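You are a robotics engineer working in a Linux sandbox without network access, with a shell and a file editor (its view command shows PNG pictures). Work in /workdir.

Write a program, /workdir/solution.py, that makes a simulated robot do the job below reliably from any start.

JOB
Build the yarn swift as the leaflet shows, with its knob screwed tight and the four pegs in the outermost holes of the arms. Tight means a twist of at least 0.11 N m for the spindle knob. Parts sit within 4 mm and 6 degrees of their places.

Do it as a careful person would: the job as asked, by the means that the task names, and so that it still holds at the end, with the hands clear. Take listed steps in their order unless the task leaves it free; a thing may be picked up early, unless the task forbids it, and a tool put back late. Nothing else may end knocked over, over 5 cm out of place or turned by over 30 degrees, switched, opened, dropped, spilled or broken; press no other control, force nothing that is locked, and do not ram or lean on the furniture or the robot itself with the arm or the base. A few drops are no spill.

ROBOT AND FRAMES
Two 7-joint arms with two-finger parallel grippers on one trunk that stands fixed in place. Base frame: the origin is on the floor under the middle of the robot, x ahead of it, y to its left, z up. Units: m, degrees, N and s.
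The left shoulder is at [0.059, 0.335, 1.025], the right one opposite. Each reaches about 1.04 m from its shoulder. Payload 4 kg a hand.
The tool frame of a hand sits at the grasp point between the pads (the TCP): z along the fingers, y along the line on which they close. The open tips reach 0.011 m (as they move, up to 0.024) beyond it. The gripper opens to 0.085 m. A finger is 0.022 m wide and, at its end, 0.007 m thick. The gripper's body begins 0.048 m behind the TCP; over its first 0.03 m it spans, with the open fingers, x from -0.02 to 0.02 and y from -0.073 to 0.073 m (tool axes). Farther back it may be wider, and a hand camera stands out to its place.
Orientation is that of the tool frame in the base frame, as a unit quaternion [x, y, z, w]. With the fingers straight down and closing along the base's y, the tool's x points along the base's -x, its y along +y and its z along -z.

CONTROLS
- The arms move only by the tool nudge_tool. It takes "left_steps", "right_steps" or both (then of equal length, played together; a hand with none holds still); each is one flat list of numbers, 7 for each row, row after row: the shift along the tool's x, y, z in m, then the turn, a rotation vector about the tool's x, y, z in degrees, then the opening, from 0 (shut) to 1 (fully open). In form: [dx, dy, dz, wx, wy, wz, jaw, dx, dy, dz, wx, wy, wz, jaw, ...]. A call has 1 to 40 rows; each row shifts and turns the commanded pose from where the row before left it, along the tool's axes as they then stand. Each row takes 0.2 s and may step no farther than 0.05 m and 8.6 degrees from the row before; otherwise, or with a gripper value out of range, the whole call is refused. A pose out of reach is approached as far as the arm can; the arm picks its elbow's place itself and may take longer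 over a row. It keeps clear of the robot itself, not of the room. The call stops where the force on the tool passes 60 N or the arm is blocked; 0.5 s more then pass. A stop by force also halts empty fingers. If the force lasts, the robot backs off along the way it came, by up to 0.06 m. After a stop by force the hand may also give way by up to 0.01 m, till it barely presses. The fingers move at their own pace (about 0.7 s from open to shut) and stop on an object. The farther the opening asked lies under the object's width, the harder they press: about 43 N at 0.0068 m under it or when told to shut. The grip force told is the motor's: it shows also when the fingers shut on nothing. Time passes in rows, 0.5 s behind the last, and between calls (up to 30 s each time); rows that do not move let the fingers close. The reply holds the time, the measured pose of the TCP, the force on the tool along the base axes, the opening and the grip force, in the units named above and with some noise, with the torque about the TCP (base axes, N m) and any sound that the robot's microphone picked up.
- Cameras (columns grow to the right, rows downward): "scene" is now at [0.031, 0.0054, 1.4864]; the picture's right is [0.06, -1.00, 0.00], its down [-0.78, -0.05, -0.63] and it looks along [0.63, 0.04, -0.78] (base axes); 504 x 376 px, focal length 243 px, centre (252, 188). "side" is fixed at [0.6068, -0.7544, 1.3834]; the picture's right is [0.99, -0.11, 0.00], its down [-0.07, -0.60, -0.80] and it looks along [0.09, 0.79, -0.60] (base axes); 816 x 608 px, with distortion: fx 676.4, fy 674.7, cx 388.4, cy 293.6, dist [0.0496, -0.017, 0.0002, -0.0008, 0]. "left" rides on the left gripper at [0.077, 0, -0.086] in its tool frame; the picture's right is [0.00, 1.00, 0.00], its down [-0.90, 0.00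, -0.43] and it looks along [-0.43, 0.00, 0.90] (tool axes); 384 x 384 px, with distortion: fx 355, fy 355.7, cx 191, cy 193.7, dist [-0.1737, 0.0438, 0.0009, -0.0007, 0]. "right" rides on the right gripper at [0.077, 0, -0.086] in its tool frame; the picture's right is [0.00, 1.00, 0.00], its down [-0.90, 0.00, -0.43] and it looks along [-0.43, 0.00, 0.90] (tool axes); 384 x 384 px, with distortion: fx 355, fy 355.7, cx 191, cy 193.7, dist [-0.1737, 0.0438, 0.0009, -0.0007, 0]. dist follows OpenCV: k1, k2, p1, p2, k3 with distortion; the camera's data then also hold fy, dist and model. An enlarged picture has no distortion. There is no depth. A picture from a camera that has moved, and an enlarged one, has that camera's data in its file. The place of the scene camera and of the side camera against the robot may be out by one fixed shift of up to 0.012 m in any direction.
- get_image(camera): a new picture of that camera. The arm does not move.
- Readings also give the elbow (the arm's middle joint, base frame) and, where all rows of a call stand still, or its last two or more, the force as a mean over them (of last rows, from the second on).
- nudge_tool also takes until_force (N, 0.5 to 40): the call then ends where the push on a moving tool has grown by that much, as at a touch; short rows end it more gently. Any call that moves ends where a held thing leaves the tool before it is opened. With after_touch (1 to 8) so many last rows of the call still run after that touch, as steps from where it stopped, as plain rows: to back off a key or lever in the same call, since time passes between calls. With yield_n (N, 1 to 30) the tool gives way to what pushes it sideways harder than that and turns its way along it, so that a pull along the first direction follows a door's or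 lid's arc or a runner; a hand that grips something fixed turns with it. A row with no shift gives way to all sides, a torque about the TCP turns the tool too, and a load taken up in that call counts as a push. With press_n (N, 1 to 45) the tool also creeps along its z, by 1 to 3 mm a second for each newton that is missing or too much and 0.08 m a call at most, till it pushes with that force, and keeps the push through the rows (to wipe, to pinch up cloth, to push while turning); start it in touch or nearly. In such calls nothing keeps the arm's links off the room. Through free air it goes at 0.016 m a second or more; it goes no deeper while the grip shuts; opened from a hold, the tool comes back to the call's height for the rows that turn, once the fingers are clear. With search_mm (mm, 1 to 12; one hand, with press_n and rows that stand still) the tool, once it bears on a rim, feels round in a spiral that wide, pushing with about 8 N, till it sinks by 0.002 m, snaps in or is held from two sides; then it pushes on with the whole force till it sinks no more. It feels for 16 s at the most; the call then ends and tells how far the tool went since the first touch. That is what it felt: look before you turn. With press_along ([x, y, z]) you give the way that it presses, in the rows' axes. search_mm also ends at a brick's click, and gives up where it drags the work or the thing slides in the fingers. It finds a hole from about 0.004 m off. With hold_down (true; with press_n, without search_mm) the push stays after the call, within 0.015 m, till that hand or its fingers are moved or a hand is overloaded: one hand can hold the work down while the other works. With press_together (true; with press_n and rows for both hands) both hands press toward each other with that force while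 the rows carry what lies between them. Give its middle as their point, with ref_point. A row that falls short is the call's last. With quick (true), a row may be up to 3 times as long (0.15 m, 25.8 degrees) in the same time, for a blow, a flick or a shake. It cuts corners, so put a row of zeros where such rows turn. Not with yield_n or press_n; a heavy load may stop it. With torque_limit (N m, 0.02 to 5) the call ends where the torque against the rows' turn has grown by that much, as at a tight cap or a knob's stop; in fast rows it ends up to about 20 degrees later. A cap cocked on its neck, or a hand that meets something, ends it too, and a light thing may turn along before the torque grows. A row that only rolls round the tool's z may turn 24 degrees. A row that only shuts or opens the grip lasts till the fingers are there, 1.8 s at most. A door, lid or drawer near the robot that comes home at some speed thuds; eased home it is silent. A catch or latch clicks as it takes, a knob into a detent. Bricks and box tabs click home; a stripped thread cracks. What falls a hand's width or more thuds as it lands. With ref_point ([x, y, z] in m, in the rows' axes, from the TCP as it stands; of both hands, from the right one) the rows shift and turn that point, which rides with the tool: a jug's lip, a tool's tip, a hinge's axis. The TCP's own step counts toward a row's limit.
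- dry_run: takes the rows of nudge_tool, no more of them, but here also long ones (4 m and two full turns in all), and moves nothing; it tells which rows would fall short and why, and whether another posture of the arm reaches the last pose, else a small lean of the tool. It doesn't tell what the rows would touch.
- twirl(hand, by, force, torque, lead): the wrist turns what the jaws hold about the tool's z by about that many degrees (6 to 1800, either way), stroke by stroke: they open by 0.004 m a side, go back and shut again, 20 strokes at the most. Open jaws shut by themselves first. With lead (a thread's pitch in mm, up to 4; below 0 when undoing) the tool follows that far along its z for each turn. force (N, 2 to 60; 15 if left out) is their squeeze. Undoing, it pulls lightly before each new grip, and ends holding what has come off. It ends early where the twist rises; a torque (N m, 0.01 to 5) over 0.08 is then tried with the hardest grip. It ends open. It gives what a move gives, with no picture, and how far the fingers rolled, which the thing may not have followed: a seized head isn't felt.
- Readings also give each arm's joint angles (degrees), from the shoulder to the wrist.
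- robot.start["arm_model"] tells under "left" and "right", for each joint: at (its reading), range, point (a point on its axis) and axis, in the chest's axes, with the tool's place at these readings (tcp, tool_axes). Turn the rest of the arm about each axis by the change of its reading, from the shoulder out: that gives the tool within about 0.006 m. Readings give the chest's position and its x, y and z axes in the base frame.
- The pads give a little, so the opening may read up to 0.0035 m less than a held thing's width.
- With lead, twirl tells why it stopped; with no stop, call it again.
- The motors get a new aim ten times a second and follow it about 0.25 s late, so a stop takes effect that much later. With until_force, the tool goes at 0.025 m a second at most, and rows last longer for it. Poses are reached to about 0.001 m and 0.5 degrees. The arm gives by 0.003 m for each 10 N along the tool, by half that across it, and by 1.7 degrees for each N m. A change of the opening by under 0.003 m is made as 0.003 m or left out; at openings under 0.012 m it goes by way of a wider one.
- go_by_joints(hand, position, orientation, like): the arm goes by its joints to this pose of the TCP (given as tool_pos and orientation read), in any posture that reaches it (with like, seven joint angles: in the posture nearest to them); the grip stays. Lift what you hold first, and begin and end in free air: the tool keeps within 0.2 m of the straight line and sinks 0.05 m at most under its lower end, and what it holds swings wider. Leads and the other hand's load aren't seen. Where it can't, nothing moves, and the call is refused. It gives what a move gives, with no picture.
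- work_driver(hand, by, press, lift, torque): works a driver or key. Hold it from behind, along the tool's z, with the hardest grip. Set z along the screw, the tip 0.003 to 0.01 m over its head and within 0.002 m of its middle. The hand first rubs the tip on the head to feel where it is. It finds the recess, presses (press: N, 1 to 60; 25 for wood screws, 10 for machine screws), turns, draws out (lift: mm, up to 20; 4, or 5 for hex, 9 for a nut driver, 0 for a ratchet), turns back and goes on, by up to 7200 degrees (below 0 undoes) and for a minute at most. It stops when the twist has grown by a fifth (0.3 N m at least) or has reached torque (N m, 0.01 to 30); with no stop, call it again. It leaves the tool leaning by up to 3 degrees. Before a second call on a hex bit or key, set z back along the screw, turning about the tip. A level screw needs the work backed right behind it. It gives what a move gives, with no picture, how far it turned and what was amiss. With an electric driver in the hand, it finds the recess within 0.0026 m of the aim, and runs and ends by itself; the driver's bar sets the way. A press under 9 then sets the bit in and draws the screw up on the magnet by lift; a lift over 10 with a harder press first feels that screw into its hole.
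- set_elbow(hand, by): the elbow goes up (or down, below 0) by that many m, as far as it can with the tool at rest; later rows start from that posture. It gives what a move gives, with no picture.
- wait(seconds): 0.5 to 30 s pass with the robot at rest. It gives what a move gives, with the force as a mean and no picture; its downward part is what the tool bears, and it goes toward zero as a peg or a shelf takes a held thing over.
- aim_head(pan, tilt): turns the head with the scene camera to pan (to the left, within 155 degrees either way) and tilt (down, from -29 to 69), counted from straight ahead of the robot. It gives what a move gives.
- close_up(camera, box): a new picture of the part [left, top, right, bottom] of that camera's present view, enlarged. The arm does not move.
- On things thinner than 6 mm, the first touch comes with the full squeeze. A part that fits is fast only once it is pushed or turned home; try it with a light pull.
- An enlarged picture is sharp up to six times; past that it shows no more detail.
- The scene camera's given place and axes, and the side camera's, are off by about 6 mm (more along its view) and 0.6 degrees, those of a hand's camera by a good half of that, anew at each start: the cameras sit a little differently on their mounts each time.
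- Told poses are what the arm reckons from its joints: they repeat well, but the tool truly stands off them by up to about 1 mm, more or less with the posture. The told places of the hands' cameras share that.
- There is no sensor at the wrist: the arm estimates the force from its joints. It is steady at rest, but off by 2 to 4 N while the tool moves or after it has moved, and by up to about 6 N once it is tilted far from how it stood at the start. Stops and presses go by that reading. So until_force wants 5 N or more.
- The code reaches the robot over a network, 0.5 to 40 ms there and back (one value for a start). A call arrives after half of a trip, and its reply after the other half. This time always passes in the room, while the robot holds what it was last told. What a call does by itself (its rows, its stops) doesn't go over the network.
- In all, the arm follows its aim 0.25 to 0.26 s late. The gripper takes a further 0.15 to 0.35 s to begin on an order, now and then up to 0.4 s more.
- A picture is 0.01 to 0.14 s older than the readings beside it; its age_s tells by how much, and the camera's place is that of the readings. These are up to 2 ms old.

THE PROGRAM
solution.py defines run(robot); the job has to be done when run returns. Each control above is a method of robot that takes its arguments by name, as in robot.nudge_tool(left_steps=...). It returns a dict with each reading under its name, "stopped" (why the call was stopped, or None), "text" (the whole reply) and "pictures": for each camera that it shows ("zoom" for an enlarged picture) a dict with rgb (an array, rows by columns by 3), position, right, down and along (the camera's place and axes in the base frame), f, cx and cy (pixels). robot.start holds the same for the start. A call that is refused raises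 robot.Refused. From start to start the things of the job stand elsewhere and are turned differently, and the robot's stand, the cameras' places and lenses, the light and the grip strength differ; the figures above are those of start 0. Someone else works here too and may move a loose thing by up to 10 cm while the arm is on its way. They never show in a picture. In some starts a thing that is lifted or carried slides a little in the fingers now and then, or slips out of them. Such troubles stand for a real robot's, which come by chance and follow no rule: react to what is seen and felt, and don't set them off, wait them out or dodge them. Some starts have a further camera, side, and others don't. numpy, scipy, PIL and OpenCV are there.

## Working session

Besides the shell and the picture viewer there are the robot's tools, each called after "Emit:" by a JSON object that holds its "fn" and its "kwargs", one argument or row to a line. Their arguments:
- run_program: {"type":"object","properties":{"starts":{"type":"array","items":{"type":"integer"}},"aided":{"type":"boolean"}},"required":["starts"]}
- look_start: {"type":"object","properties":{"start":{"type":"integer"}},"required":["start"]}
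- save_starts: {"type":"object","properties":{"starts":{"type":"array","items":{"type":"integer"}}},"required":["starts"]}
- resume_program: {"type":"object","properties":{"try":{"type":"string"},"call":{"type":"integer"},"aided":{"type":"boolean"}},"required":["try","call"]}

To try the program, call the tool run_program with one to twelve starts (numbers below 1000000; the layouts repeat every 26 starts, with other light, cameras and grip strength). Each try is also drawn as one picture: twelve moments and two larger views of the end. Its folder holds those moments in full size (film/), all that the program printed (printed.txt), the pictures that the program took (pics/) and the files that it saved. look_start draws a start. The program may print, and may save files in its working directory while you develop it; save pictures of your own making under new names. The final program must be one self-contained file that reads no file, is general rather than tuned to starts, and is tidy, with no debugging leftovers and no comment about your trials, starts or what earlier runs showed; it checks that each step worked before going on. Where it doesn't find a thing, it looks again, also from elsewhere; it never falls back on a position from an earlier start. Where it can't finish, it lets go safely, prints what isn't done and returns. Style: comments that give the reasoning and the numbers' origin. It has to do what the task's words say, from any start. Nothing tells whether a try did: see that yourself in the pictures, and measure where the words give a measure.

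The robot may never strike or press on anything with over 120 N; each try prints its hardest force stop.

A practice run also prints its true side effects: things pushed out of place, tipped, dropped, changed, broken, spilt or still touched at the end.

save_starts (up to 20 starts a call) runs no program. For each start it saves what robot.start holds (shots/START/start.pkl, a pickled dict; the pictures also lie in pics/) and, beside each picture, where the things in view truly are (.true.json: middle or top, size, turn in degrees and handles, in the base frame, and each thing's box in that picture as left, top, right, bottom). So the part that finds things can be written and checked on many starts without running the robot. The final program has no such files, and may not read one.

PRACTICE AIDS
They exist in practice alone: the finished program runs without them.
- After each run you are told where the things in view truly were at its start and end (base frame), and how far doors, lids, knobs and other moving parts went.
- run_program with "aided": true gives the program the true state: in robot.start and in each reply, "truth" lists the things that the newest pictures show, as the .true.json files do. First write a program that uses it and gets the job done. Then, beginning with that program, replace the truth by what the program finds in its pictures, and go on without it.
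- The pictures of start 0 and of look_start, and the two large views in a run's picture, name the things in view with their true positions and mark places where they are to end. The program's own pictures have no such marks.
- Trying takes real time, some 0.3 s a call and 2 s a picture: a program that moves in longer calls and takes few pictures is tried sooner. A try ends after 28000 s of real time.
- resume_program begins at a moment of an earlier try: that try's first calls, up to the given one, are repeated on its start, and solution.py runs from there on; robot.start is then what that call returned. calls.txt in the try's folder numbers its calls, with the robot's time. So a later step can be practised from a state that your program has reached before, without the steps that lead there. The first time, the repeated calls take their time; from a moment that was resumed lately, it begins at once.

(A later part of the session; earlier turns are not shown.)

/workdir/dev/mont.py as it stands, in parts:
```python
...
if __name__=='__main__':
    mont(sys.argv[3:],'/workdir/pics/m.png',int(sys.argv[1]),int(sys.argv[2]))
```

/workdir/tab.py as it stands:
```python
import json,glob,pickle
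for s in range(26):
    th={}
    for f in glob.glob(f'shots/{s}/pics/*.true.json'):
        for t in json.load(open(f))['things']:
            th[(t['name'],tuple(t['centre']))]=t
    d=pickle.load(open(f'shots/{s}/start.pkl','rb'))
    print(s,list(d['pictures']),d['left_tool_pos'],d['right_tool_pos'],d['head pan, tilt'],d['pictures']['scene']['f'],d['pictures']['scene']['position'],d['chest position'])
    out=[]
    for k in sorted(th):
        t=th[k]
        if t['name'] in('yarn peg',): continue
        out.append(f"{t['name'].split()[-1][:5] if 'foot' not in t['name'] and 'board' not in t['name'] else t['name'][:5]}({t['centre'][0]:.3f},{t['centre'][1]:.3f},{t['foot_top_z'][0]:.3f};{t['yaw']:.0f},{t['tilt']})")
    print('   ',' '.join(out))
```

```bash
cd /workdir && python3 - <<'E'
import pickle,json,numpy as np
L=pickle.load(open('runs/013_start1/log.pkl','rb'))
print(len(L)); 
for i,e in enumerate(L): print(i,e['tag'],e['hand'],e['p'],e['open'],e['clock'])
e=L[0]; print({k:(v if k!='rgb' else v.shape) for k,v in e['pic'].items()})
print(json.dumps(e['truth'][:3]))
s=pickle.load(open('shots/0/start.pkl','rb')); print(s.keys()); print({k:(v if k!='rgb' else v.shape) for k,v in s['pictures']['scene'].items()});print({k:(v if k!='rgb' else v.shape) for k,v in s['pictures']['left'].items()})
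E
python3 tab.py | head -40
```

```text
59
0 over left [0.649  0.2998 1.03  ] 0.0853 16.3
1 over left [0.66   0.0604 1.0005] 0.0853 18.2
2 fingers left [0.6595 0.0601 1.0013] 0.0504 19.6
3 fingers left [0.6594 0.06   1.0013] 0.0203 20.9
4 over right [ 0.6501 -0.2995  1.0295] 0.0853 25.3
5 over right [ 0.6609 -0.0597  1.0009] 0.0853 27.2
6 fingers right [ 0.661  -0.06    1.0007] 0.0504 28.6
7 fingers right [ 0.661  -0.0601  1.0007] 0.0203 29.7
8 spindle foot far left [0.6279 0.1018 0.8872] 0.0848 36.5
9 spindle foot near left [0.6298 0.0999 0.8084] 0.0559 39.6
10 spindle foot gripped left [0.6294 0.1005 0.7684] 0.0359 42.4
11 spindle foot lifted left [0.6299 0.1008 0.8985] 0.0359 43.9
12 spindle foot carried left [0.6204 0.0208 0.9188] 0.0359 45.1
13 spindle foot put left [0.6295 0.1002 0.8984] 0.0564 50.8
14 cross foot far left [0.6372 0.2264 0.8957] 0.0564 55.4
15 cross foot near left [0.6365 0.2255 0.8134] 0.0564 57.3
16 cross foot gripped left [0.6365 0.2265 0.7741] 0.0359 60.2
17 cross foot lifted left [0.6381 0.225  0.904 ] 0.0359 62.5
18 cross foot carried left [0.6193 0.0202 0.9207] 0.0359 64.4
19 cross foot put left [0.6365 0.2252 0.9051] 0.0564 70.7
20 swift arm far left [0.6402 0.2943 0.8928] 0.0564 71.8
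21 swift arm near left [0.6403 0.2934 0.8142] 0.0504 73.6
22 swift arm far left [0.6483 0.2916 0.8939] 0.0504 75.4
23 swift arm far left [0.6688 0.2858 0.8932] 0.0504 76.2
24 swift arm near left [0.6701 0.2859 0.8136] 0.0504 77.1
25 swift arm gripped left [0.6684 0.2861 0.7734] 0.0299 79.9
26 swift arm lifted left [0.6687 0.2865 0.9041] 0.0299 81.4
27 swift arm carried left [0.62   0.0204 0.9206] 0.0299 84.1
28 swift arm put left [0.6682 0.2861 0.9037] 0.0504 91.2
29 swift arm far left [0.6452 0.3592 0.8933] 0.0504 92.1
30 swift arm near left [0.6444 0.3596 0.8133] 0.0504 93.8
31 swift arm gripped left [0.6439 0.3597 0.7738] 0.0299 96.6
32 swift arm lifted left [0.6442 0.3597 0.903 ] 0.0299 98.1
33 swift arm carried left [0.6194 0.0206 0.9208] 0.0299 100.4
34 swift arm put left [0.643  0.3593 0.9044] 0.0504 107.2
35 spindle spacer far right [ 0.5293 -0.2367  0.8974] 0.0848 109.8
36 spindle spacer near right [ 0.5292 -0.2365  0.8178] 0.0541 112.8
37 spindle spacer gripped right [ 0.5283 -0.2363  0.7775] 0.0341 115.7
38 spindle spacer lifted right [ 0.5296 -0.2359  0.9073] 0.0341 117.3
39 spindle spacer carried right [ 0.6204 -0.0394  0.9193] 0.0341 119.2
40 spindle spacer put right [ 0.5286 -0.2355  0.9067] 0.0541 126.4
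41 nylon washer far right [ 0.7349 -0.3381  0.8978] 0.0541 128.9
42 nylon washer near right [ 0.736  -0.3384  0.8171] 0.0541 131.5
43 nylon washer gripped right [ 0.7357 -0.3381  0.7758] 0.032 134.4
44 nylon washer lifted right [ 0.7359 -0.338   0.9074] 0.032 136.1
45 nylon washer carried right [ 0.6202 -0.0395  0.9188] 0.032 138.5
46 nylon washer put right [ 0.6202 -0.4598  0.8947] 0.052 145.8
47 spindle knob far right [ 0.5406 -0.3279  0.8884] 0.052 147.6
48 spindle knob near right [ 0.5409 -0.3276  0.8096] 0.0489 149.8
49 spindle knob gripped right [ 0.5405 -0.3283  0.7684] 0.0296 152.7
50 spindle knob lifted right [ 0.541  -0.3282  0.9006] 0.0296 154.2
51 spindle knob carried right [ 0.6207 -0.0397  0.9196] 0.0296 156.4
52 spindle knob put right [ 0.5411 -0.3284  0.8991] 0.0497 163.1
53 yarn peg far right [ 0.6746 -0.2577  0.9509] 0.0497 164.5
54 yarn peg near right [ 0.674  -0.2581  0.8729] 0.0356 166.8
55 yarn peg gripped right [ 0.6735 -0.2581  0.8315] 0.0161 169.2
56 yarn peg lifted right [ 0.674  -0.2578  0.9622] 0.0161 170.8
57 yarn peg carried right [ 0.6203 -0.0398  0.9194] 0.0161 172.5
58 yarn peg put right [ 0.7206 -0.47    0.9557] 0.0364 179.8
{'position': array([0.6836, 0.2996, 1.14  ]), 'right': array([ 0.0033, -1.    , -0.0017]), 'down': array([-0.9999, -0.0033,  0.0126]), 'along': array([-0.0126,  0.0015, -0.9999]), 'f': 317.6, 'cx': 190.4, 'cy': 194.4, 'age_s': 0.094, 'rgb': (384, 384, 3)}
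[{"name": "spindle foot", "centre": [0.683, 0.073, 0.789], "size": [0.26, 0.036, 0.098], "yaw": -27.0, "tilt": 0, "foot_top_z": [0.74, 0.838]}, {"name": "cross foot", "centre": [0.692, 0.223, 0.758], "size": [0.26, 0.036, 0.024], "yaw": -3.0, "tilt": 0, "foot_top_z": [0.746, 0.77]}, {"name": "spindle spacer", "centre": [0.535, -0.236, 0.755], "size": [0.034, 0.034, 0.03], "yaw": -93.0, "tilt": 0, "foot_top_z": [0.74, 0.77]}]
dict_keys(['stopped', 'text', 'clock', 'left_tool_pos', 'left_orientation', 'left_force', 'left_moment', 'left_opening', 'left_grip_force', 'left_joint angles', 'left_elbow', 'right_tool_pos', 'right_orientation', 'right_force', 'right_moment', 'right_opening', 'right_grip_force', 'right_joint angles', 'right_elbow', 'chest position', 'chest axes', 'head pan, tilt', 'pictures', 'arm_model'])
{'position': array([0.031 , 0.0054, 1.4864]), 'right': array([ 0.0627, -0.998 ,  0.    ]), 'down': array([-0.7776, -0.0488, -0.6268]), 'along': array([ 0.6256,  0.0393, -0.7792]), 'f': 243.2, 'cx': 252.0, 'cy': 188.0, 'age_s': 0.016, 'rgb': (376, 504, 3)}
{'position': array([0.4208, 0.2162, 1.1205]), 'right': array([-2.6e-03,  1.0e+00, -2.0e-04]), 'down': array([0.9028, 0.0024, 0.43  ]), 'along': array([ 4.300e-01,  9.000e-04, -9.028e-01]), 'f': 355.0, 'cx': 191.0, 'cy': 193.7, 'fy': 355.7, 'dist': array([-0.1737,  0.0438,  0.0009, -0.0007,  0.    ]), 'model': 'radial', 'age_s': 0.045, 'rgb': (384, 384, 3)}
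0 ['scene', 'right', 'left', 'side'] [0.4985, 0.218, 1.0348] [0.4546, -0.298, 1.0767] [3.6, 51.2] 243.2 [0.031  0.0054 1.4864] [0.0, 0.0001, 1.0247]
    arm b(0.688,0.293,0.740;-89,0) cross(0.690,0.225,0.746;1,0) washe(0.735,-0.335,0.754;-90,0) washe(0.795,-0.335,0.754;-90,0) peg b(0.700,-0.295,0.740;-90,0) spind(0.678,-0.037,0.740;156,0) knob(0.672,-0.335,0.746;0,0) space(0.536,-0.324,0.740;141,0) arm(0.687,0.359,0.746;1,180) arm(0.688,0.293,0.746;1,0)
1 ['scene', 'right', 'left', 'side'] [0.5217, 0.1529, 1.031] [0.3059, -0.5772, 1.085] [1.9, 52.7] 254.8 [0.0291 0.0029 1.4841] [-0.0, 0.0001, 1.0247]
    arm b(0.695,0.291,0.740;-93,0) cross(0.692,0.223,0.746;-3,0) washe(0.742,-0.338,0.754;-91,0) washe(0.802,-0.339,0.754;-91,0) spind(0.683,0.073,0.740;-27,0) knob(0.541,-0.328,0.740;-79,0) space(0.535,-0.236,0.740;-93,0) arm(0.695,0.291,0.746;-3,0) arm(0.699,0.357,0.746;-3,180)
2 ['scene', 'right', 'left', 'side'] [0.4432, 0.1204, 1.0895] [0.4564, -0.2945, 1.0611] [-4.6, 40.6] 230.3 [ 0.0418 -0.008   1.5035] [-0.0001, 0.0, 1.0249]
    cross(0.705,0.182,0.746;0,0) washe(0.735,-0.385,0.754;-90,0) washe(0.795,-0.385,0.754;-90,0) peg b(0.700,-0.345,0.740;-90,0) spind(0.707,-0.089,0.740;108,0) knob(0.672,-0.385,0.746;0,0) space(0.538,-0.291,0.740;-19,0) arm(0.705,0.250,0.746;0,0) arm(0.705,0.316,0.746;0,180)
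3 ['scene', 'right', 'left', 'side'] [0.493, 0.2287, 1.0316] [0.4954, -0.2236, 1.0618] [-1.1, 52.5] 247.1 [ 0.0295 -0.0017  1.4844] [0.0002, 0.0001, 1.025]
    arm b(0.701,0.285,0.740;-93,0) cross(0.697,0.218,0.746;-3,0) washe(0.735,-0.335,0.754;-90,0) washe(0.795,-0.335,0.754;-90,0) peg b(0.700,-0.295,0.740;-90,0) spind(0.704,0.076,0.740;-174,0) knob(0.534,-0.259,0.740;159,0) space(0.544,-0.336,0.740;-43,0) arm(0.701,0.285,0.746;-3,0) arm(0.705,0.351,0.746;-3,180)
4 ['scene', 'right', 'left', 'side'] [0.4446, 0.1171, 1.0877] [0.482, -0.2509, 1.0253] [1.9, 52.7] 213.6 [0.0292 0.0028 1.4841] [0.0001, 0.0001, 1.0248]
    cross(0.695,0.236,0.746;1,0) washe(0.735,-0.335,0.754;-90,0) washe(0.795,-0.335,0.754;-90,0) peg b(0.700,-0.295,0.740;-90,0) spind(0.691,-0.011,0.740;120,0) knob(0.539,-0.286,0.740;77,0) space(0.660,-0.320,0.746;98,0) arm(0.692,0.370,0.746;1,180) arm(0.694,0.304,0.746;1,0)
5 ['scene', 'right', 'left', 'side'] [0.4315, 0.1592, 1.0776] [0.5457, -0.3096, 0.9881] [3.9, 39.6] 257.6 [0.0428 0.0067 1.5053] [-0.0001, 0.0001, 1.0247]
    arm b(0.693,0.286,0.740;-88,0) cross(0.695,0.218,0.746;2,0) washe(0.735,-0.335,0.754;-90,0) washe(0.795,-0.335,0.754;-90,0) peg b(0.700,-0.295,0.740;-90,0) spind(0.687,0.002,0.740;155,0) knob(0.543,-0.338,0.740;-88,0) space(0.542,-0.243,0.740;178,0) arm(0.691,0.352,0.746;2,180) arm(0.693,0.286,0.746;2,0)
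6 ['scene', 'right', 'left', 'side'] [0.4905, 0.2337, 1.018] [0.495, -0.2234, 1.0031] [7.6, 49.9] 213.4 [0.0318 0.0118 1.4883] [-0.0001, 0.0001, 1.0249]
    arm b(0.703,0.343,0.740;-95,0) cross(0.698,0.275,0.746;-5,0) washe(0.735,-0.285,0.754;-90,0) washe(0.795,-0.285,0.754;-90,0) peg b(0.700,-0.245,0.740;-90,0) spind(0.697,-0.005,0.740;125,0) knob(0.611,-0.262,0.746;-15,0) space(0.541,-0.204,0.740;-95,0) arm(0.703,0.343,0.746;-5,0) arm(0.708,0.409,0.746;-5,180)
7 ['scene', 'right', 'left', 'side'] [0.455, 0.0678, 1.0916] [0.452, -0.3015, 1.0718] [-3.6, 43.8] 226.0 [ 0.039  -0.0059  1.4982] [0.0, -0.0001, 1.0247]
    cross(0.692,0.185,0.746;1,0) washe(0.735,-0.385,0.754;-90,0) washe(0.795,-0.385,0.754;-90,0) peg b(0.700,-0.345,0.740;-90,0) spind(0.729,-0.096,0.740;-88,0) knob(0.672,-0.385,0.746;0,0) space(0.583,-0.370,0.746;-23,0) arm(0.690,0.319,0.746;1,180) arm(0.691,0.253,0.746;1,0)
8 ['scene', 'right', 'left', 'side'] [0.5384, 0.2475, 1.0035] [0.3964, -0.662, 0.9899] [3.9, 39.6] 218.5 [0.0428 0.0067 1.5053] [0.0002, 0.0001, 1.0246]
    arm b(0.708,0.290,0.740;-89,0) cross(0.709,0.222,0.746;1,0) washe(0.735,-0.335,0.754;-90,0) washe(0.795,-0.335,0.754;-90,0) spind(0.704,0.082,0.740;177,0) knob(0.532,-0.288,0.740;30,0) space(0.587,-0.299,0.746;-101,0) arm(0.707,0.356,0.746;1,180) arm(0.708,0.290,0.746;1,0)
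9 ['scene', 'right', 'left', 'side'] [0.4327, 0.1555, 1.0916] [0.4867, -0.2433, 1.018] [-6.9, 57.5] 255.5 [ 0.0224 -0.0094  1.4772] [0.0001, 0.0001, 1.0246]
    cross(0.706,0.176,0.746;2,0) washe(0.735,-0.385,0.754;-90,0) washe(0.795,-0.385,0.754;-90,0) peg b(0.700,-0.345,0.740;-90,0) spind(0.687,-0.038,0.740;176,0) knob(0.672,-0.385,0.746;0,0) space(0.568,-0.356,0.738;148,18) arm(0.702,0.310,0.746;2,180) arm(0.704,0.244,0.746;2,0)
10 ['scene', 'right', 'left', 'side'] [0.5191, 0.1617, 1.0148] [0.4995, -0.2158, 1.018] [5.8, 49.9] 237.1 [0.0321 0.009  1.4884] [0.0001, 0.0002, 1.0247]
    arm b(0.692,0.286,0.740;-96,0) cross(0.664,0.211,0.746;-12,0) washe(0.715,-0.343,0.754;-90,0) washe(0.775,-0.343,0.754;-90,0) peg b(0.680,-0.303,0.740;-90,0) spind(0.679,0.067,0.740;0,0) knob(0.656,-0.321,0.746;-87,0) space(0.540,-0.274,0.740;-89,12) arm(0.692,0.286,0.746;-6,0) arm(0.699,0.352,0.746;-6,180)
11 ['scene', 'right', 'left', 'side'] [0.4855, 0.244, 1.0031] [0.5115, -0.1842, 1.0329] [5.0, 36.1] 196.6 [0.0455 0.0089 1.5115] [-0.0, 0.0001, 1.0249]
    arm b(0.705,0.400,0.740;-90,0) cross(0.751,0.317,0.746;172,0) washe(0.735,-0.235,0.754;-90,0) washe(0.795,-0.235,0.754;-90,0) peg b(0.700,-0.195,0.740;-90,0) spind(0.680,0.098,0.740;-37,0) knob(0.672,-0.235,0.746;0,0) space(0.610,-0.235,0.746;-90,0) arm(0.686,0.398,0.746;0,0) arm(0.705,0.466,0.746;0,180)
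12 ['scene', 'right', 'left', 'side'] [0.4559, 0.0562, 1.0225] [0.335, -0.713, 1.0153] [0.3, 49.2] 199.0 [3.3400e-02 5.0000e-04 1.4895e+00] [0.0, -0.0001, 1.0248]
    arm b(0.704,0.250,0.740;-88,0) cross(0.706,0.182,0.746;2,0) washe(0.735,-0.385,0.754;-90,0) washe(0.795,-0.385,0.754;-90,0) spind(0.705,-0.149,0.740;-137,0) knob(0.535,-0.323,0.740;-56,0) space(0.610,-0.385,0.746;-90,0) arm(0.701,0.315,0.746;2,180) arm(0.704,0.250,0.746;2,0)
13 ['scene', 'right', 'left', 'side'] [0.5369, 0.0839, 1.0154] [0.5088, -0.3663, 1.0045] [-3.4, 49.2] 256.8 [ 0.0332 -0.0053  1.4894] [-0.0, 0.0, 1.0249]
    arm b(0.686,0.250,0.740;-90,0) cross(0.713,0.178,0.746;172,0) washe(0.735,-0.385,0.754;-90,0) washe(0.795,-0.385,0.754;-90,0) peg b(0.700,-0.345,0.740;-90,0) spind(0.698,-0.164,0.740;172,0) knob(0.667,-0.346,0.746;-92,0) space(0.536,-0.341,0.740;61,0) arm(0.686,0.250,0.746;0,0) arm(0.687,0.316,0.746;0,180)
14 ['scene', 'right', 'left', 'side'] [0.4958, 0.2231, 1.0276] [0.4323, -0.1574, 1.076] [7.5, 48.6] 230.6 [0.0333 0.0118 1.4904] [-0.0, 0.0001, 1.0248]
    arm b(0.700,0.396,0.740;-90,0) cross(0.700,0.328,0.746;0,0) washe(0.735,-0.235,0.754;-90,0) washe(0.795,-0.235,0.754;-90,0) peg b(0.700,-0.195,0.740;-90,0) spind(0.726,0.078,0.740;-160,0) knob(0.544,-0.162,0.740;-113,0) space(0.549,-0.235,0.740;-74,0) arm(0.700,0.396,0.746;0,0) arm(0.700,0.462,0.746;0,180)
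15 ['scene', 'right', 'left', 'side'] [0.431, 0.16, 1.0877] [0.2914, -0.587, 1.0877] [4.9, 49.4] 218.2 [0.0329 0.0077 1.4892] [0.0001, -0.0002, 1.0249]
    cross(0.687,0.229,0.746;-3,0) washe(0.735,-0.335,0.754;-90,0) washe(0.795,-0.335,0.754;-90,0) spind(0.712,-0.017,0.740;84,0) knob(0.583,-0.327,0.746;95,0) space(0.535,-0.253,0.740;-82,0) arm(0.694,0.363,0.746;-3,180) arm(0.748,0.301,0.746;176,0)
16 ['scene', 'right', 'left', 'side'] [0.4423, 0.1267, 1.0802] [0.5216, -0.3484, 1.0042] [2.4, 48.3] 229.4 [0.0343 0.0038 1.4909] [-0.0001, 0.0, 1.0248]
    cross(0.698,0.229,0.746;0,0) washe(0.735,-0.335,0.754;-90,0) washe(0.795,-0.335,0.754;-90,0) peg b(0.700,-0.295,0.740;-90,0) spind(0.686,-0.066,0.740;-117,0) knob(0.544,-0.331,0.740;8,0) space(0.539,-0.265,0.740;80,0) arm(0.697,0.363,0.746;0,180) arm(0.698,0.297,0.746;0,0)
17 ['scene', 'right', 'left', 'side'] [0.447, 0.1076, 1.0636] [0.4275, -0.3365, 1.0751] [3.2, 48.2] 194.5 [0.0343 0.005  1.491 ] [0.0001, -0.0001, 1.0248]
    arm b(0.698,0.252,0.740;-94,0) cross(0.693,0.184,0.746;-4,0) washe(0.735,-0.385,0.754;-90,0) washe(0.795,-0.385,0.754;-90,0) peg b(0.700,-0.345,0.740;-90,0) spind(0.689,-0.127,0.740;50,0) knob(0.672,-0.385,0.746;0,0) space(0.563,-0.305,0.739;29,13) arm(0.698,0.252,0.746;-4,0) arm(0.703,0.317,0.746;-4,180)
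18 ['scene', 'right', 'left', 'side'] [0.5194, 0.2568, 1.0294] [0.3067, -0.5761, 1.0839] [6.5, 48.7] 238.7 [0.0334 0.0102 1.4902] [-0.0, 0.0, 1.0247]
    arm b(0.705,0.300,0.740;-90,0) cross(0.713,0.227,0.746;-178,0) washe(0.735,-0.335,0.754;-90,0) washe(0.795,-0.335,0.754;-90,0) spind(0.712,0.071,0.740;-179,0) knob(0.684,-0.343,0.746;73,0) space(0.566,-0.342,0.739;-78,16) arm(0.705,0.300,0.746;0,0) arm(0.705,0.366,0.746;0,180)
19 ['scene', 'right', 'left', 'side'] [0.4912, 0.2326, 1.0152] [0.3117, -0.5707, 1.0521] [5.4, 52.4] 205.5 [0.0292 0.0081 1.4845] [-0.0, 0.0001, 1.0246]
    arm b(0.690,0.348,0.740;-88,0) cross(0.693,0.280,0.746;2,0) washe(0.735,-0.285,0.754;-90,0) washe(0.795,-0.285,0.754;-90,0) spind(0.680,0.033,0.740;-44,0) knob(0.672,-0.285,0.746;0,0) space(0.535,-0.216,0.740;161,0) arm(0.660,0.344,0.746;5,0) arm(0.688,0.414,0.746;2,180)
```

View /workdir/shots/0/pics/000_side.png

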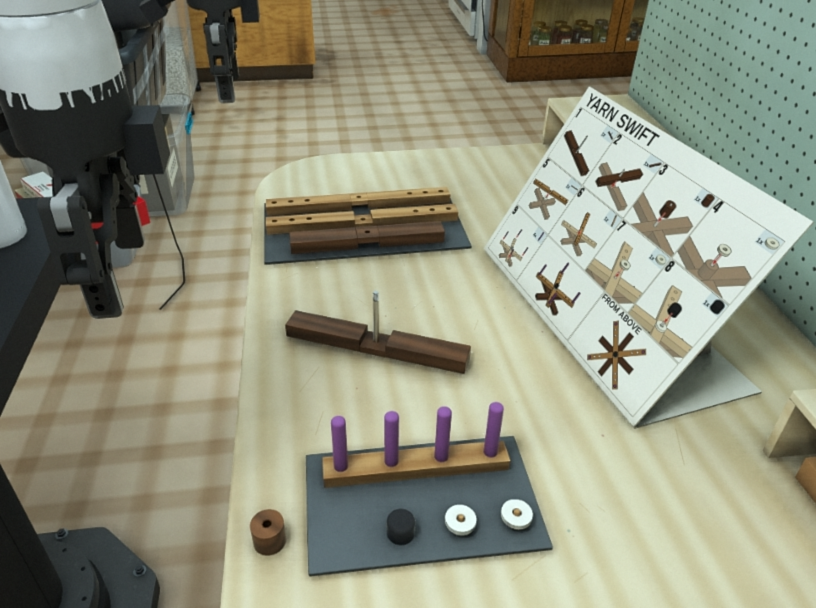

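```bash
cd /workdir && cat > dev/data.py <<'E'
import pickle,numpy as np,cv2
STARTS=[1,2,5,6,8,9,11,15,18,21]
def log(s): return pickle.load(open(f'/workdir/runs/013_start{s}/log.pkl','rb'))
def sheet(ims,cols,out='/workdir/pics/m.png',labels=None,size=None):
    o=[]
    for k,i in enumerate(ims):
        i=np.ascontiguousarray(i[...,::-1]) if i.ndim==3 else cv2.cvtColor(i,cv2.COLOR_GRAY2BGR)
        if size and max(i.shape[:2])!=size:
            s=size/max(i.shape[:2]); i=cv2.resize(i,None,fx=s,fy=s,interpolation=cv2.INTER_AREA if s<1 else cv2.INTER_CUBIC)
            c=np.zeros((size,size,3),np.uint8); c[:i.shape[0],:i.shape[1]]=i[:size,:size]; i=c
        if labels: cv2.putText(i,str(labels[k]),(4,14),0,0.45,(0,0,255),1)
        o.append(i)
    while len(o)%cols: o.append(np.zeros_like(o[0]))
    cv2.imwrite(out,np.vstack([np.hstack(o[i:i+cols]) for i in range(0,len(o),cols)]))
E
cd dev && python3 - <<'E'
from data import *
ims=[];lab=[]
for s in (1,6,9,15):
    L=log(s)
    for e in L:
        if e['tag']=='over': ims.append(e['pic']['rgb']); lab.append(f"{s} {e['hand']}")
sheet(ims,4,labels=lab)
E
```

```text
(no output)
```

View /workdir/pics/m.png

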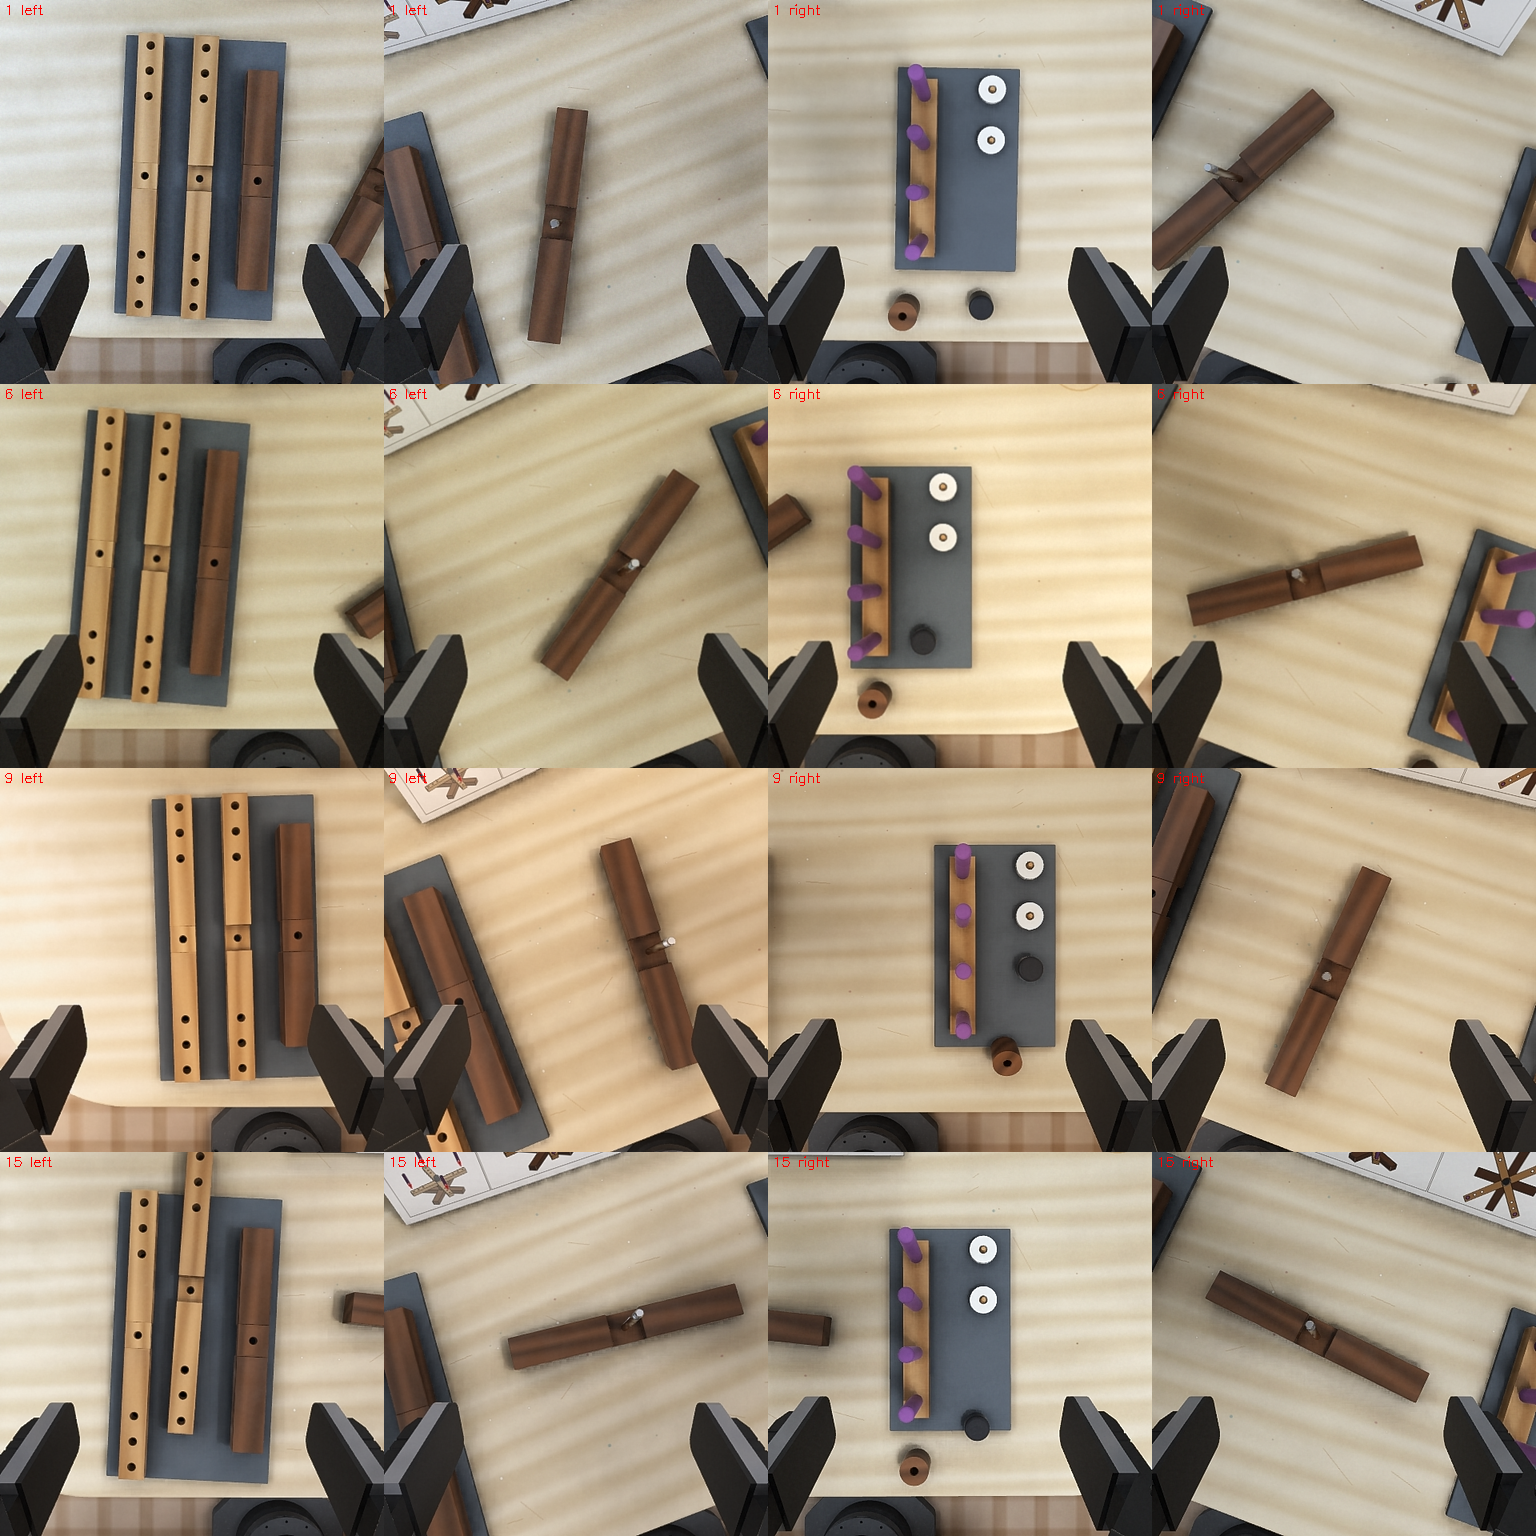

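```bash
cd /workdir/dev && python3 - <<'E'
from data import *
ims=[];lab=[]
L=log(18)
for e in L:
    if any(k in e['tag'] for k in('far','near','lifted','fingers')): ims.append(e['pic']['rgb']); lab.append(f"{e['tag']}")
print(len(ims))
sheet(ims,6,labels=lab,size=300)
E
```

```text
28
```

View /workdir/pics/m.png

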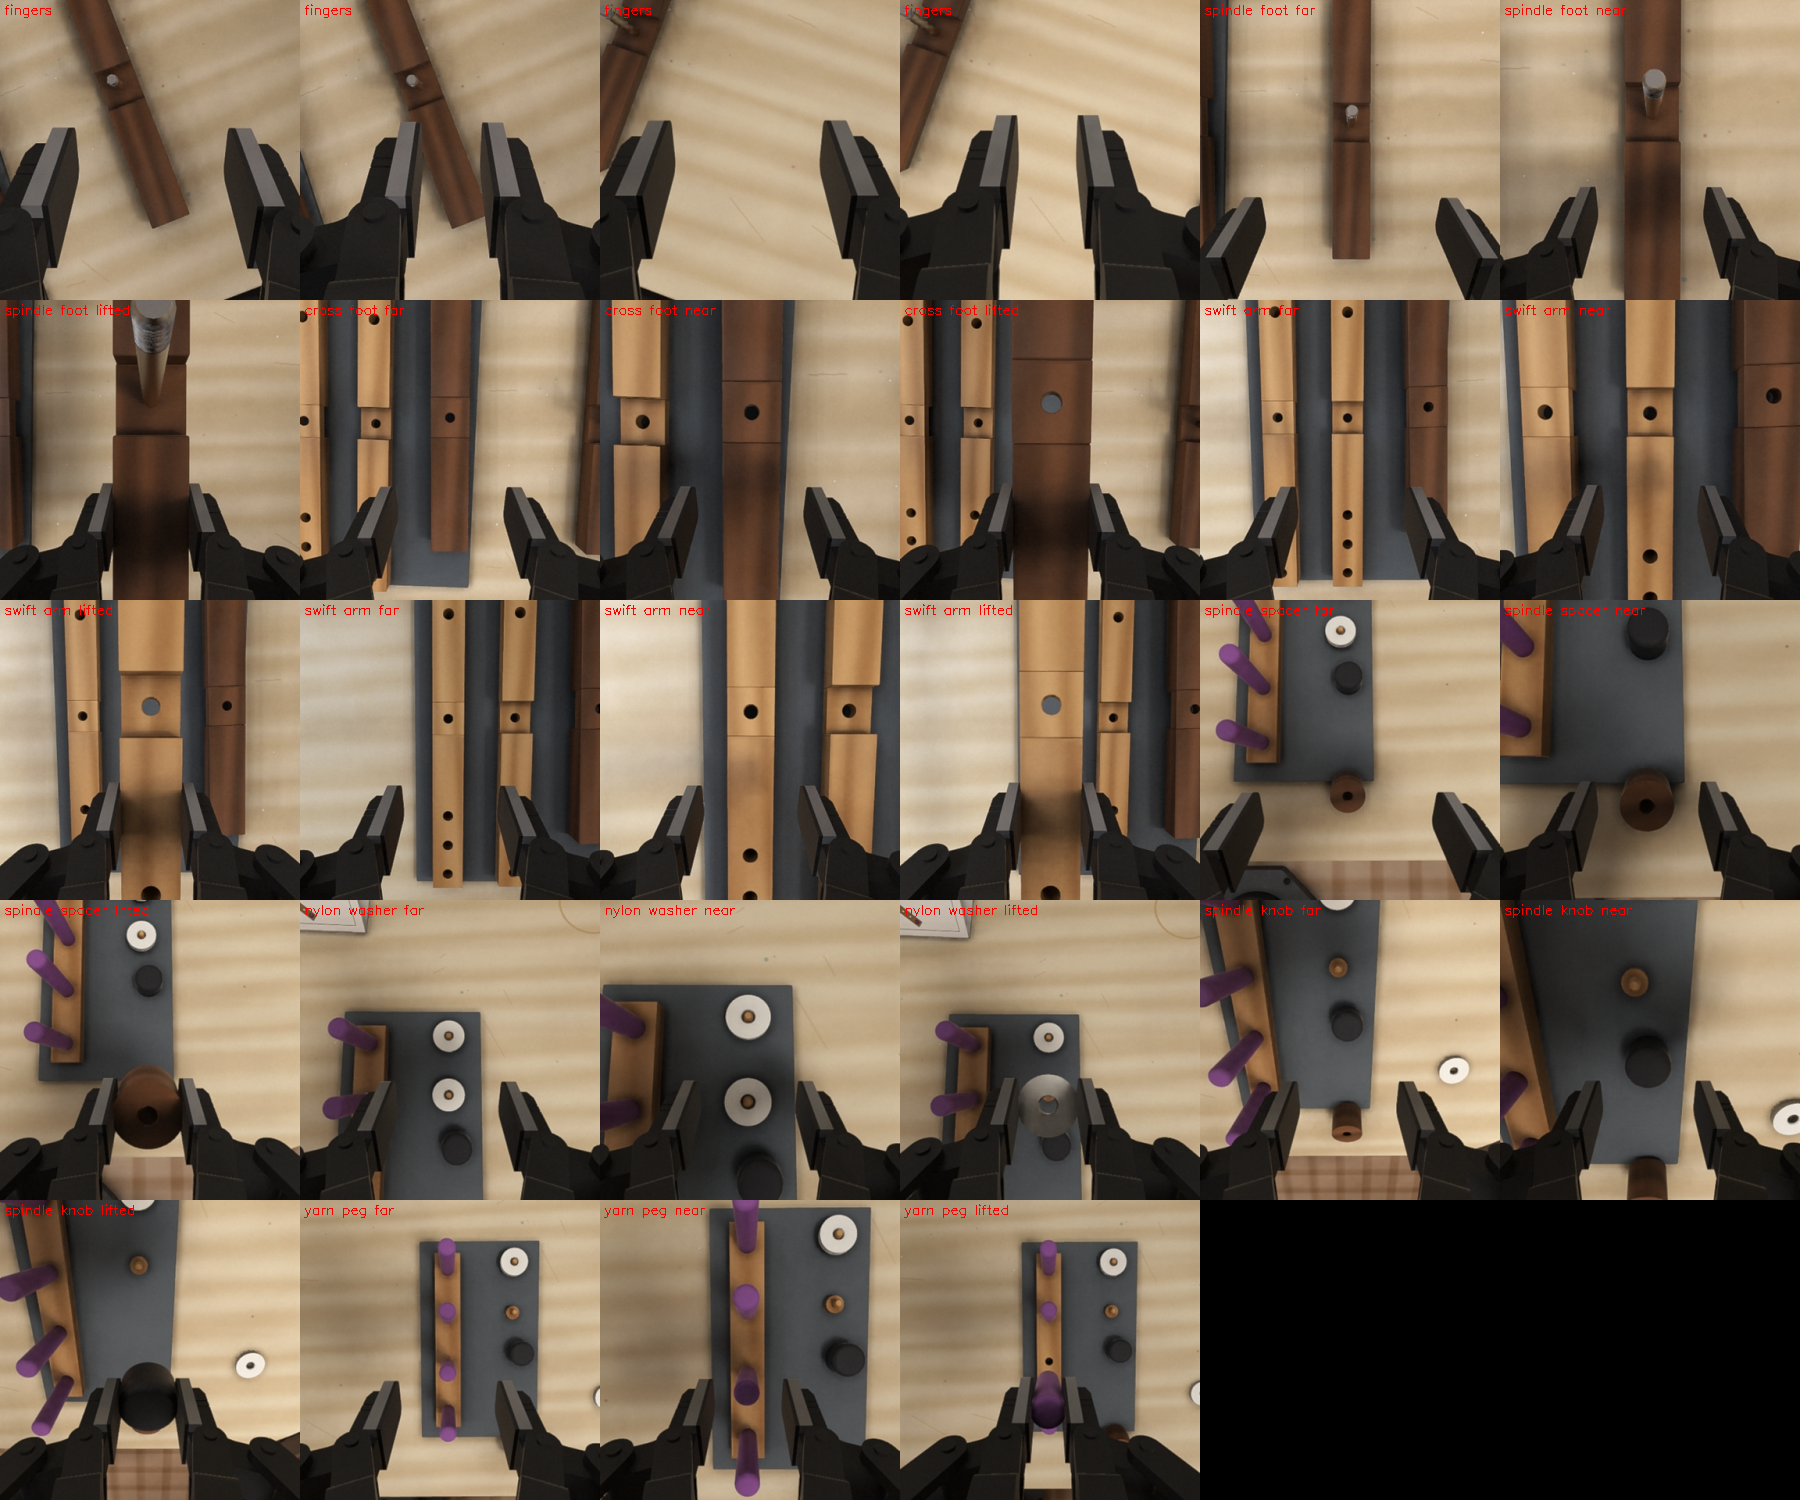

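```bash
cd /workdir/dev && python3 - <<'E'
from data import *
np.set_printoptions(precision=4,suppress=True,linewidth=160)
ims=[];lab=[]
for s in (2,11):
  L=log(s)
  for e in L[:4]:
    if 'fingers' in e['tag']: ims.append(e['pic']['rgb']); lab.append(f"{e['tag']}")
sheet(ims,2,labels=lab,size=768)
L=log(2)
for e in L[:60:3]:
    c=e['pic']; Rc=np.column_stack([c['right'],c['down'],c['along']])
    d=c['position']-e['p']
    from scipy.spatial.transform import Rotation as Rot
    M=e['R'].T@Rc
    print(e['hand'][0],(e['R'].T@d*1000).round(1),((d-e['R']@[0.077,0,-0.086])*1000).round(1),Rot.from_matrix(M).as_euler('xyz',degrees=True).round(2),c['f'],c['cx'],c['cy'])
E
```

```text
l [ 77.6  -0.2 -85.1] [ 0.9  0.2 -0.6] [-25.47  -0.09  89.87] 317.6 190.4 194.4
l [ 77.3  -0.9 -85.2] [ 1.   0.6 -0.5] [-25.57  -0.15  89.88] 493.8 190.0 96.5
r [ 75.9  -0.5 -87.4] [-1.7 -0.1  0.6] [-25.55  -0.12  89.97] 493.8 190.0 96.5
r [ 77.4  -1.3 -86.2] [-1.3 -0.2  0.3] [-25.4   -0.13  89.93] 317.6 190.4 194.4
r [ 75.7  -0.3 -87.1] [-1.7 -0.3  0.5] [-25.54  -0.07  90.03] 317.6 190.4 194.4
l [ 78.   -0.1 -85.2] [ 1.2  0.1 -0.4] [-25.61  -0.1   89.96] 317.6 190.4 194.4
l [ 77.8  -1.  -85.3] [ 1.2  0.6 -0.4] [-25.58  -0.06  89.87] 317.6 190.4 194.4
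l [ 78.1  -0.2 -85.6] [1.2 0.2 0. ] [-25.58  -0.11  89.96] 317.6 190.4 194.4
l [ 77.9  -0.6 -85.4] [ 1.2  0.2 -0.3] [-25.62  -0.06  90.  ] 317.6 190.4 194.4
l [ 78.2  -0.1 -85.5] [ 1.3  0.1 -0.1] [-25.58  -0.11  89.99] 317.6 190.4 194.4
l [ 78.1  -0.6 -85.4] [ 1.4  0.1 -0.2] [-25.65  -0.14  89.92] 317.6 190.4 194.4
r [ 75.6  -0.2 -87.2] [-1.9  0.2  0.4] [-25.47  -0.01  90.  ] 317.6 190.4 194.4
r [ 75.7  -0.3 -87.2] [-1.7 -0.3  0.4] [-25.51  -0.21  89.96] 801.2 189.3 54.9
r [ 75.9  -0.1 -87. ] [-1.5  0.1  0.2] [-25.55  -0.18  89.94] 317.6 190.4 194.4
r [ 75.8  -0.2 -87.3] [-1.7 -0.4  0.5] [-25.52  -0.22  89.9 ] 801.2 189.3 54.9
r [ 75.4   0.4 -86.4] [-1.6 -0.4  0.4] [-25.54  -0.14  89.84] 317.6 190.4 194.4
r [ 75.5  -0.3 -86.6] [-1.5 -0.2  0.6] [-25.54  -0.02  89.93] 801.2 189.3 54.9
r [ 75.5   0.2 -87. ] [-1.8 -0.2  0.4] [-25.54  -0.09  89.94] 317.6 190.4 194.4
r [ 75.6  -0.5 -87.2] [-1.8 -0.1  0.6] [-25.52  -0.15  89.93] 801.2 189.3 54.9
```

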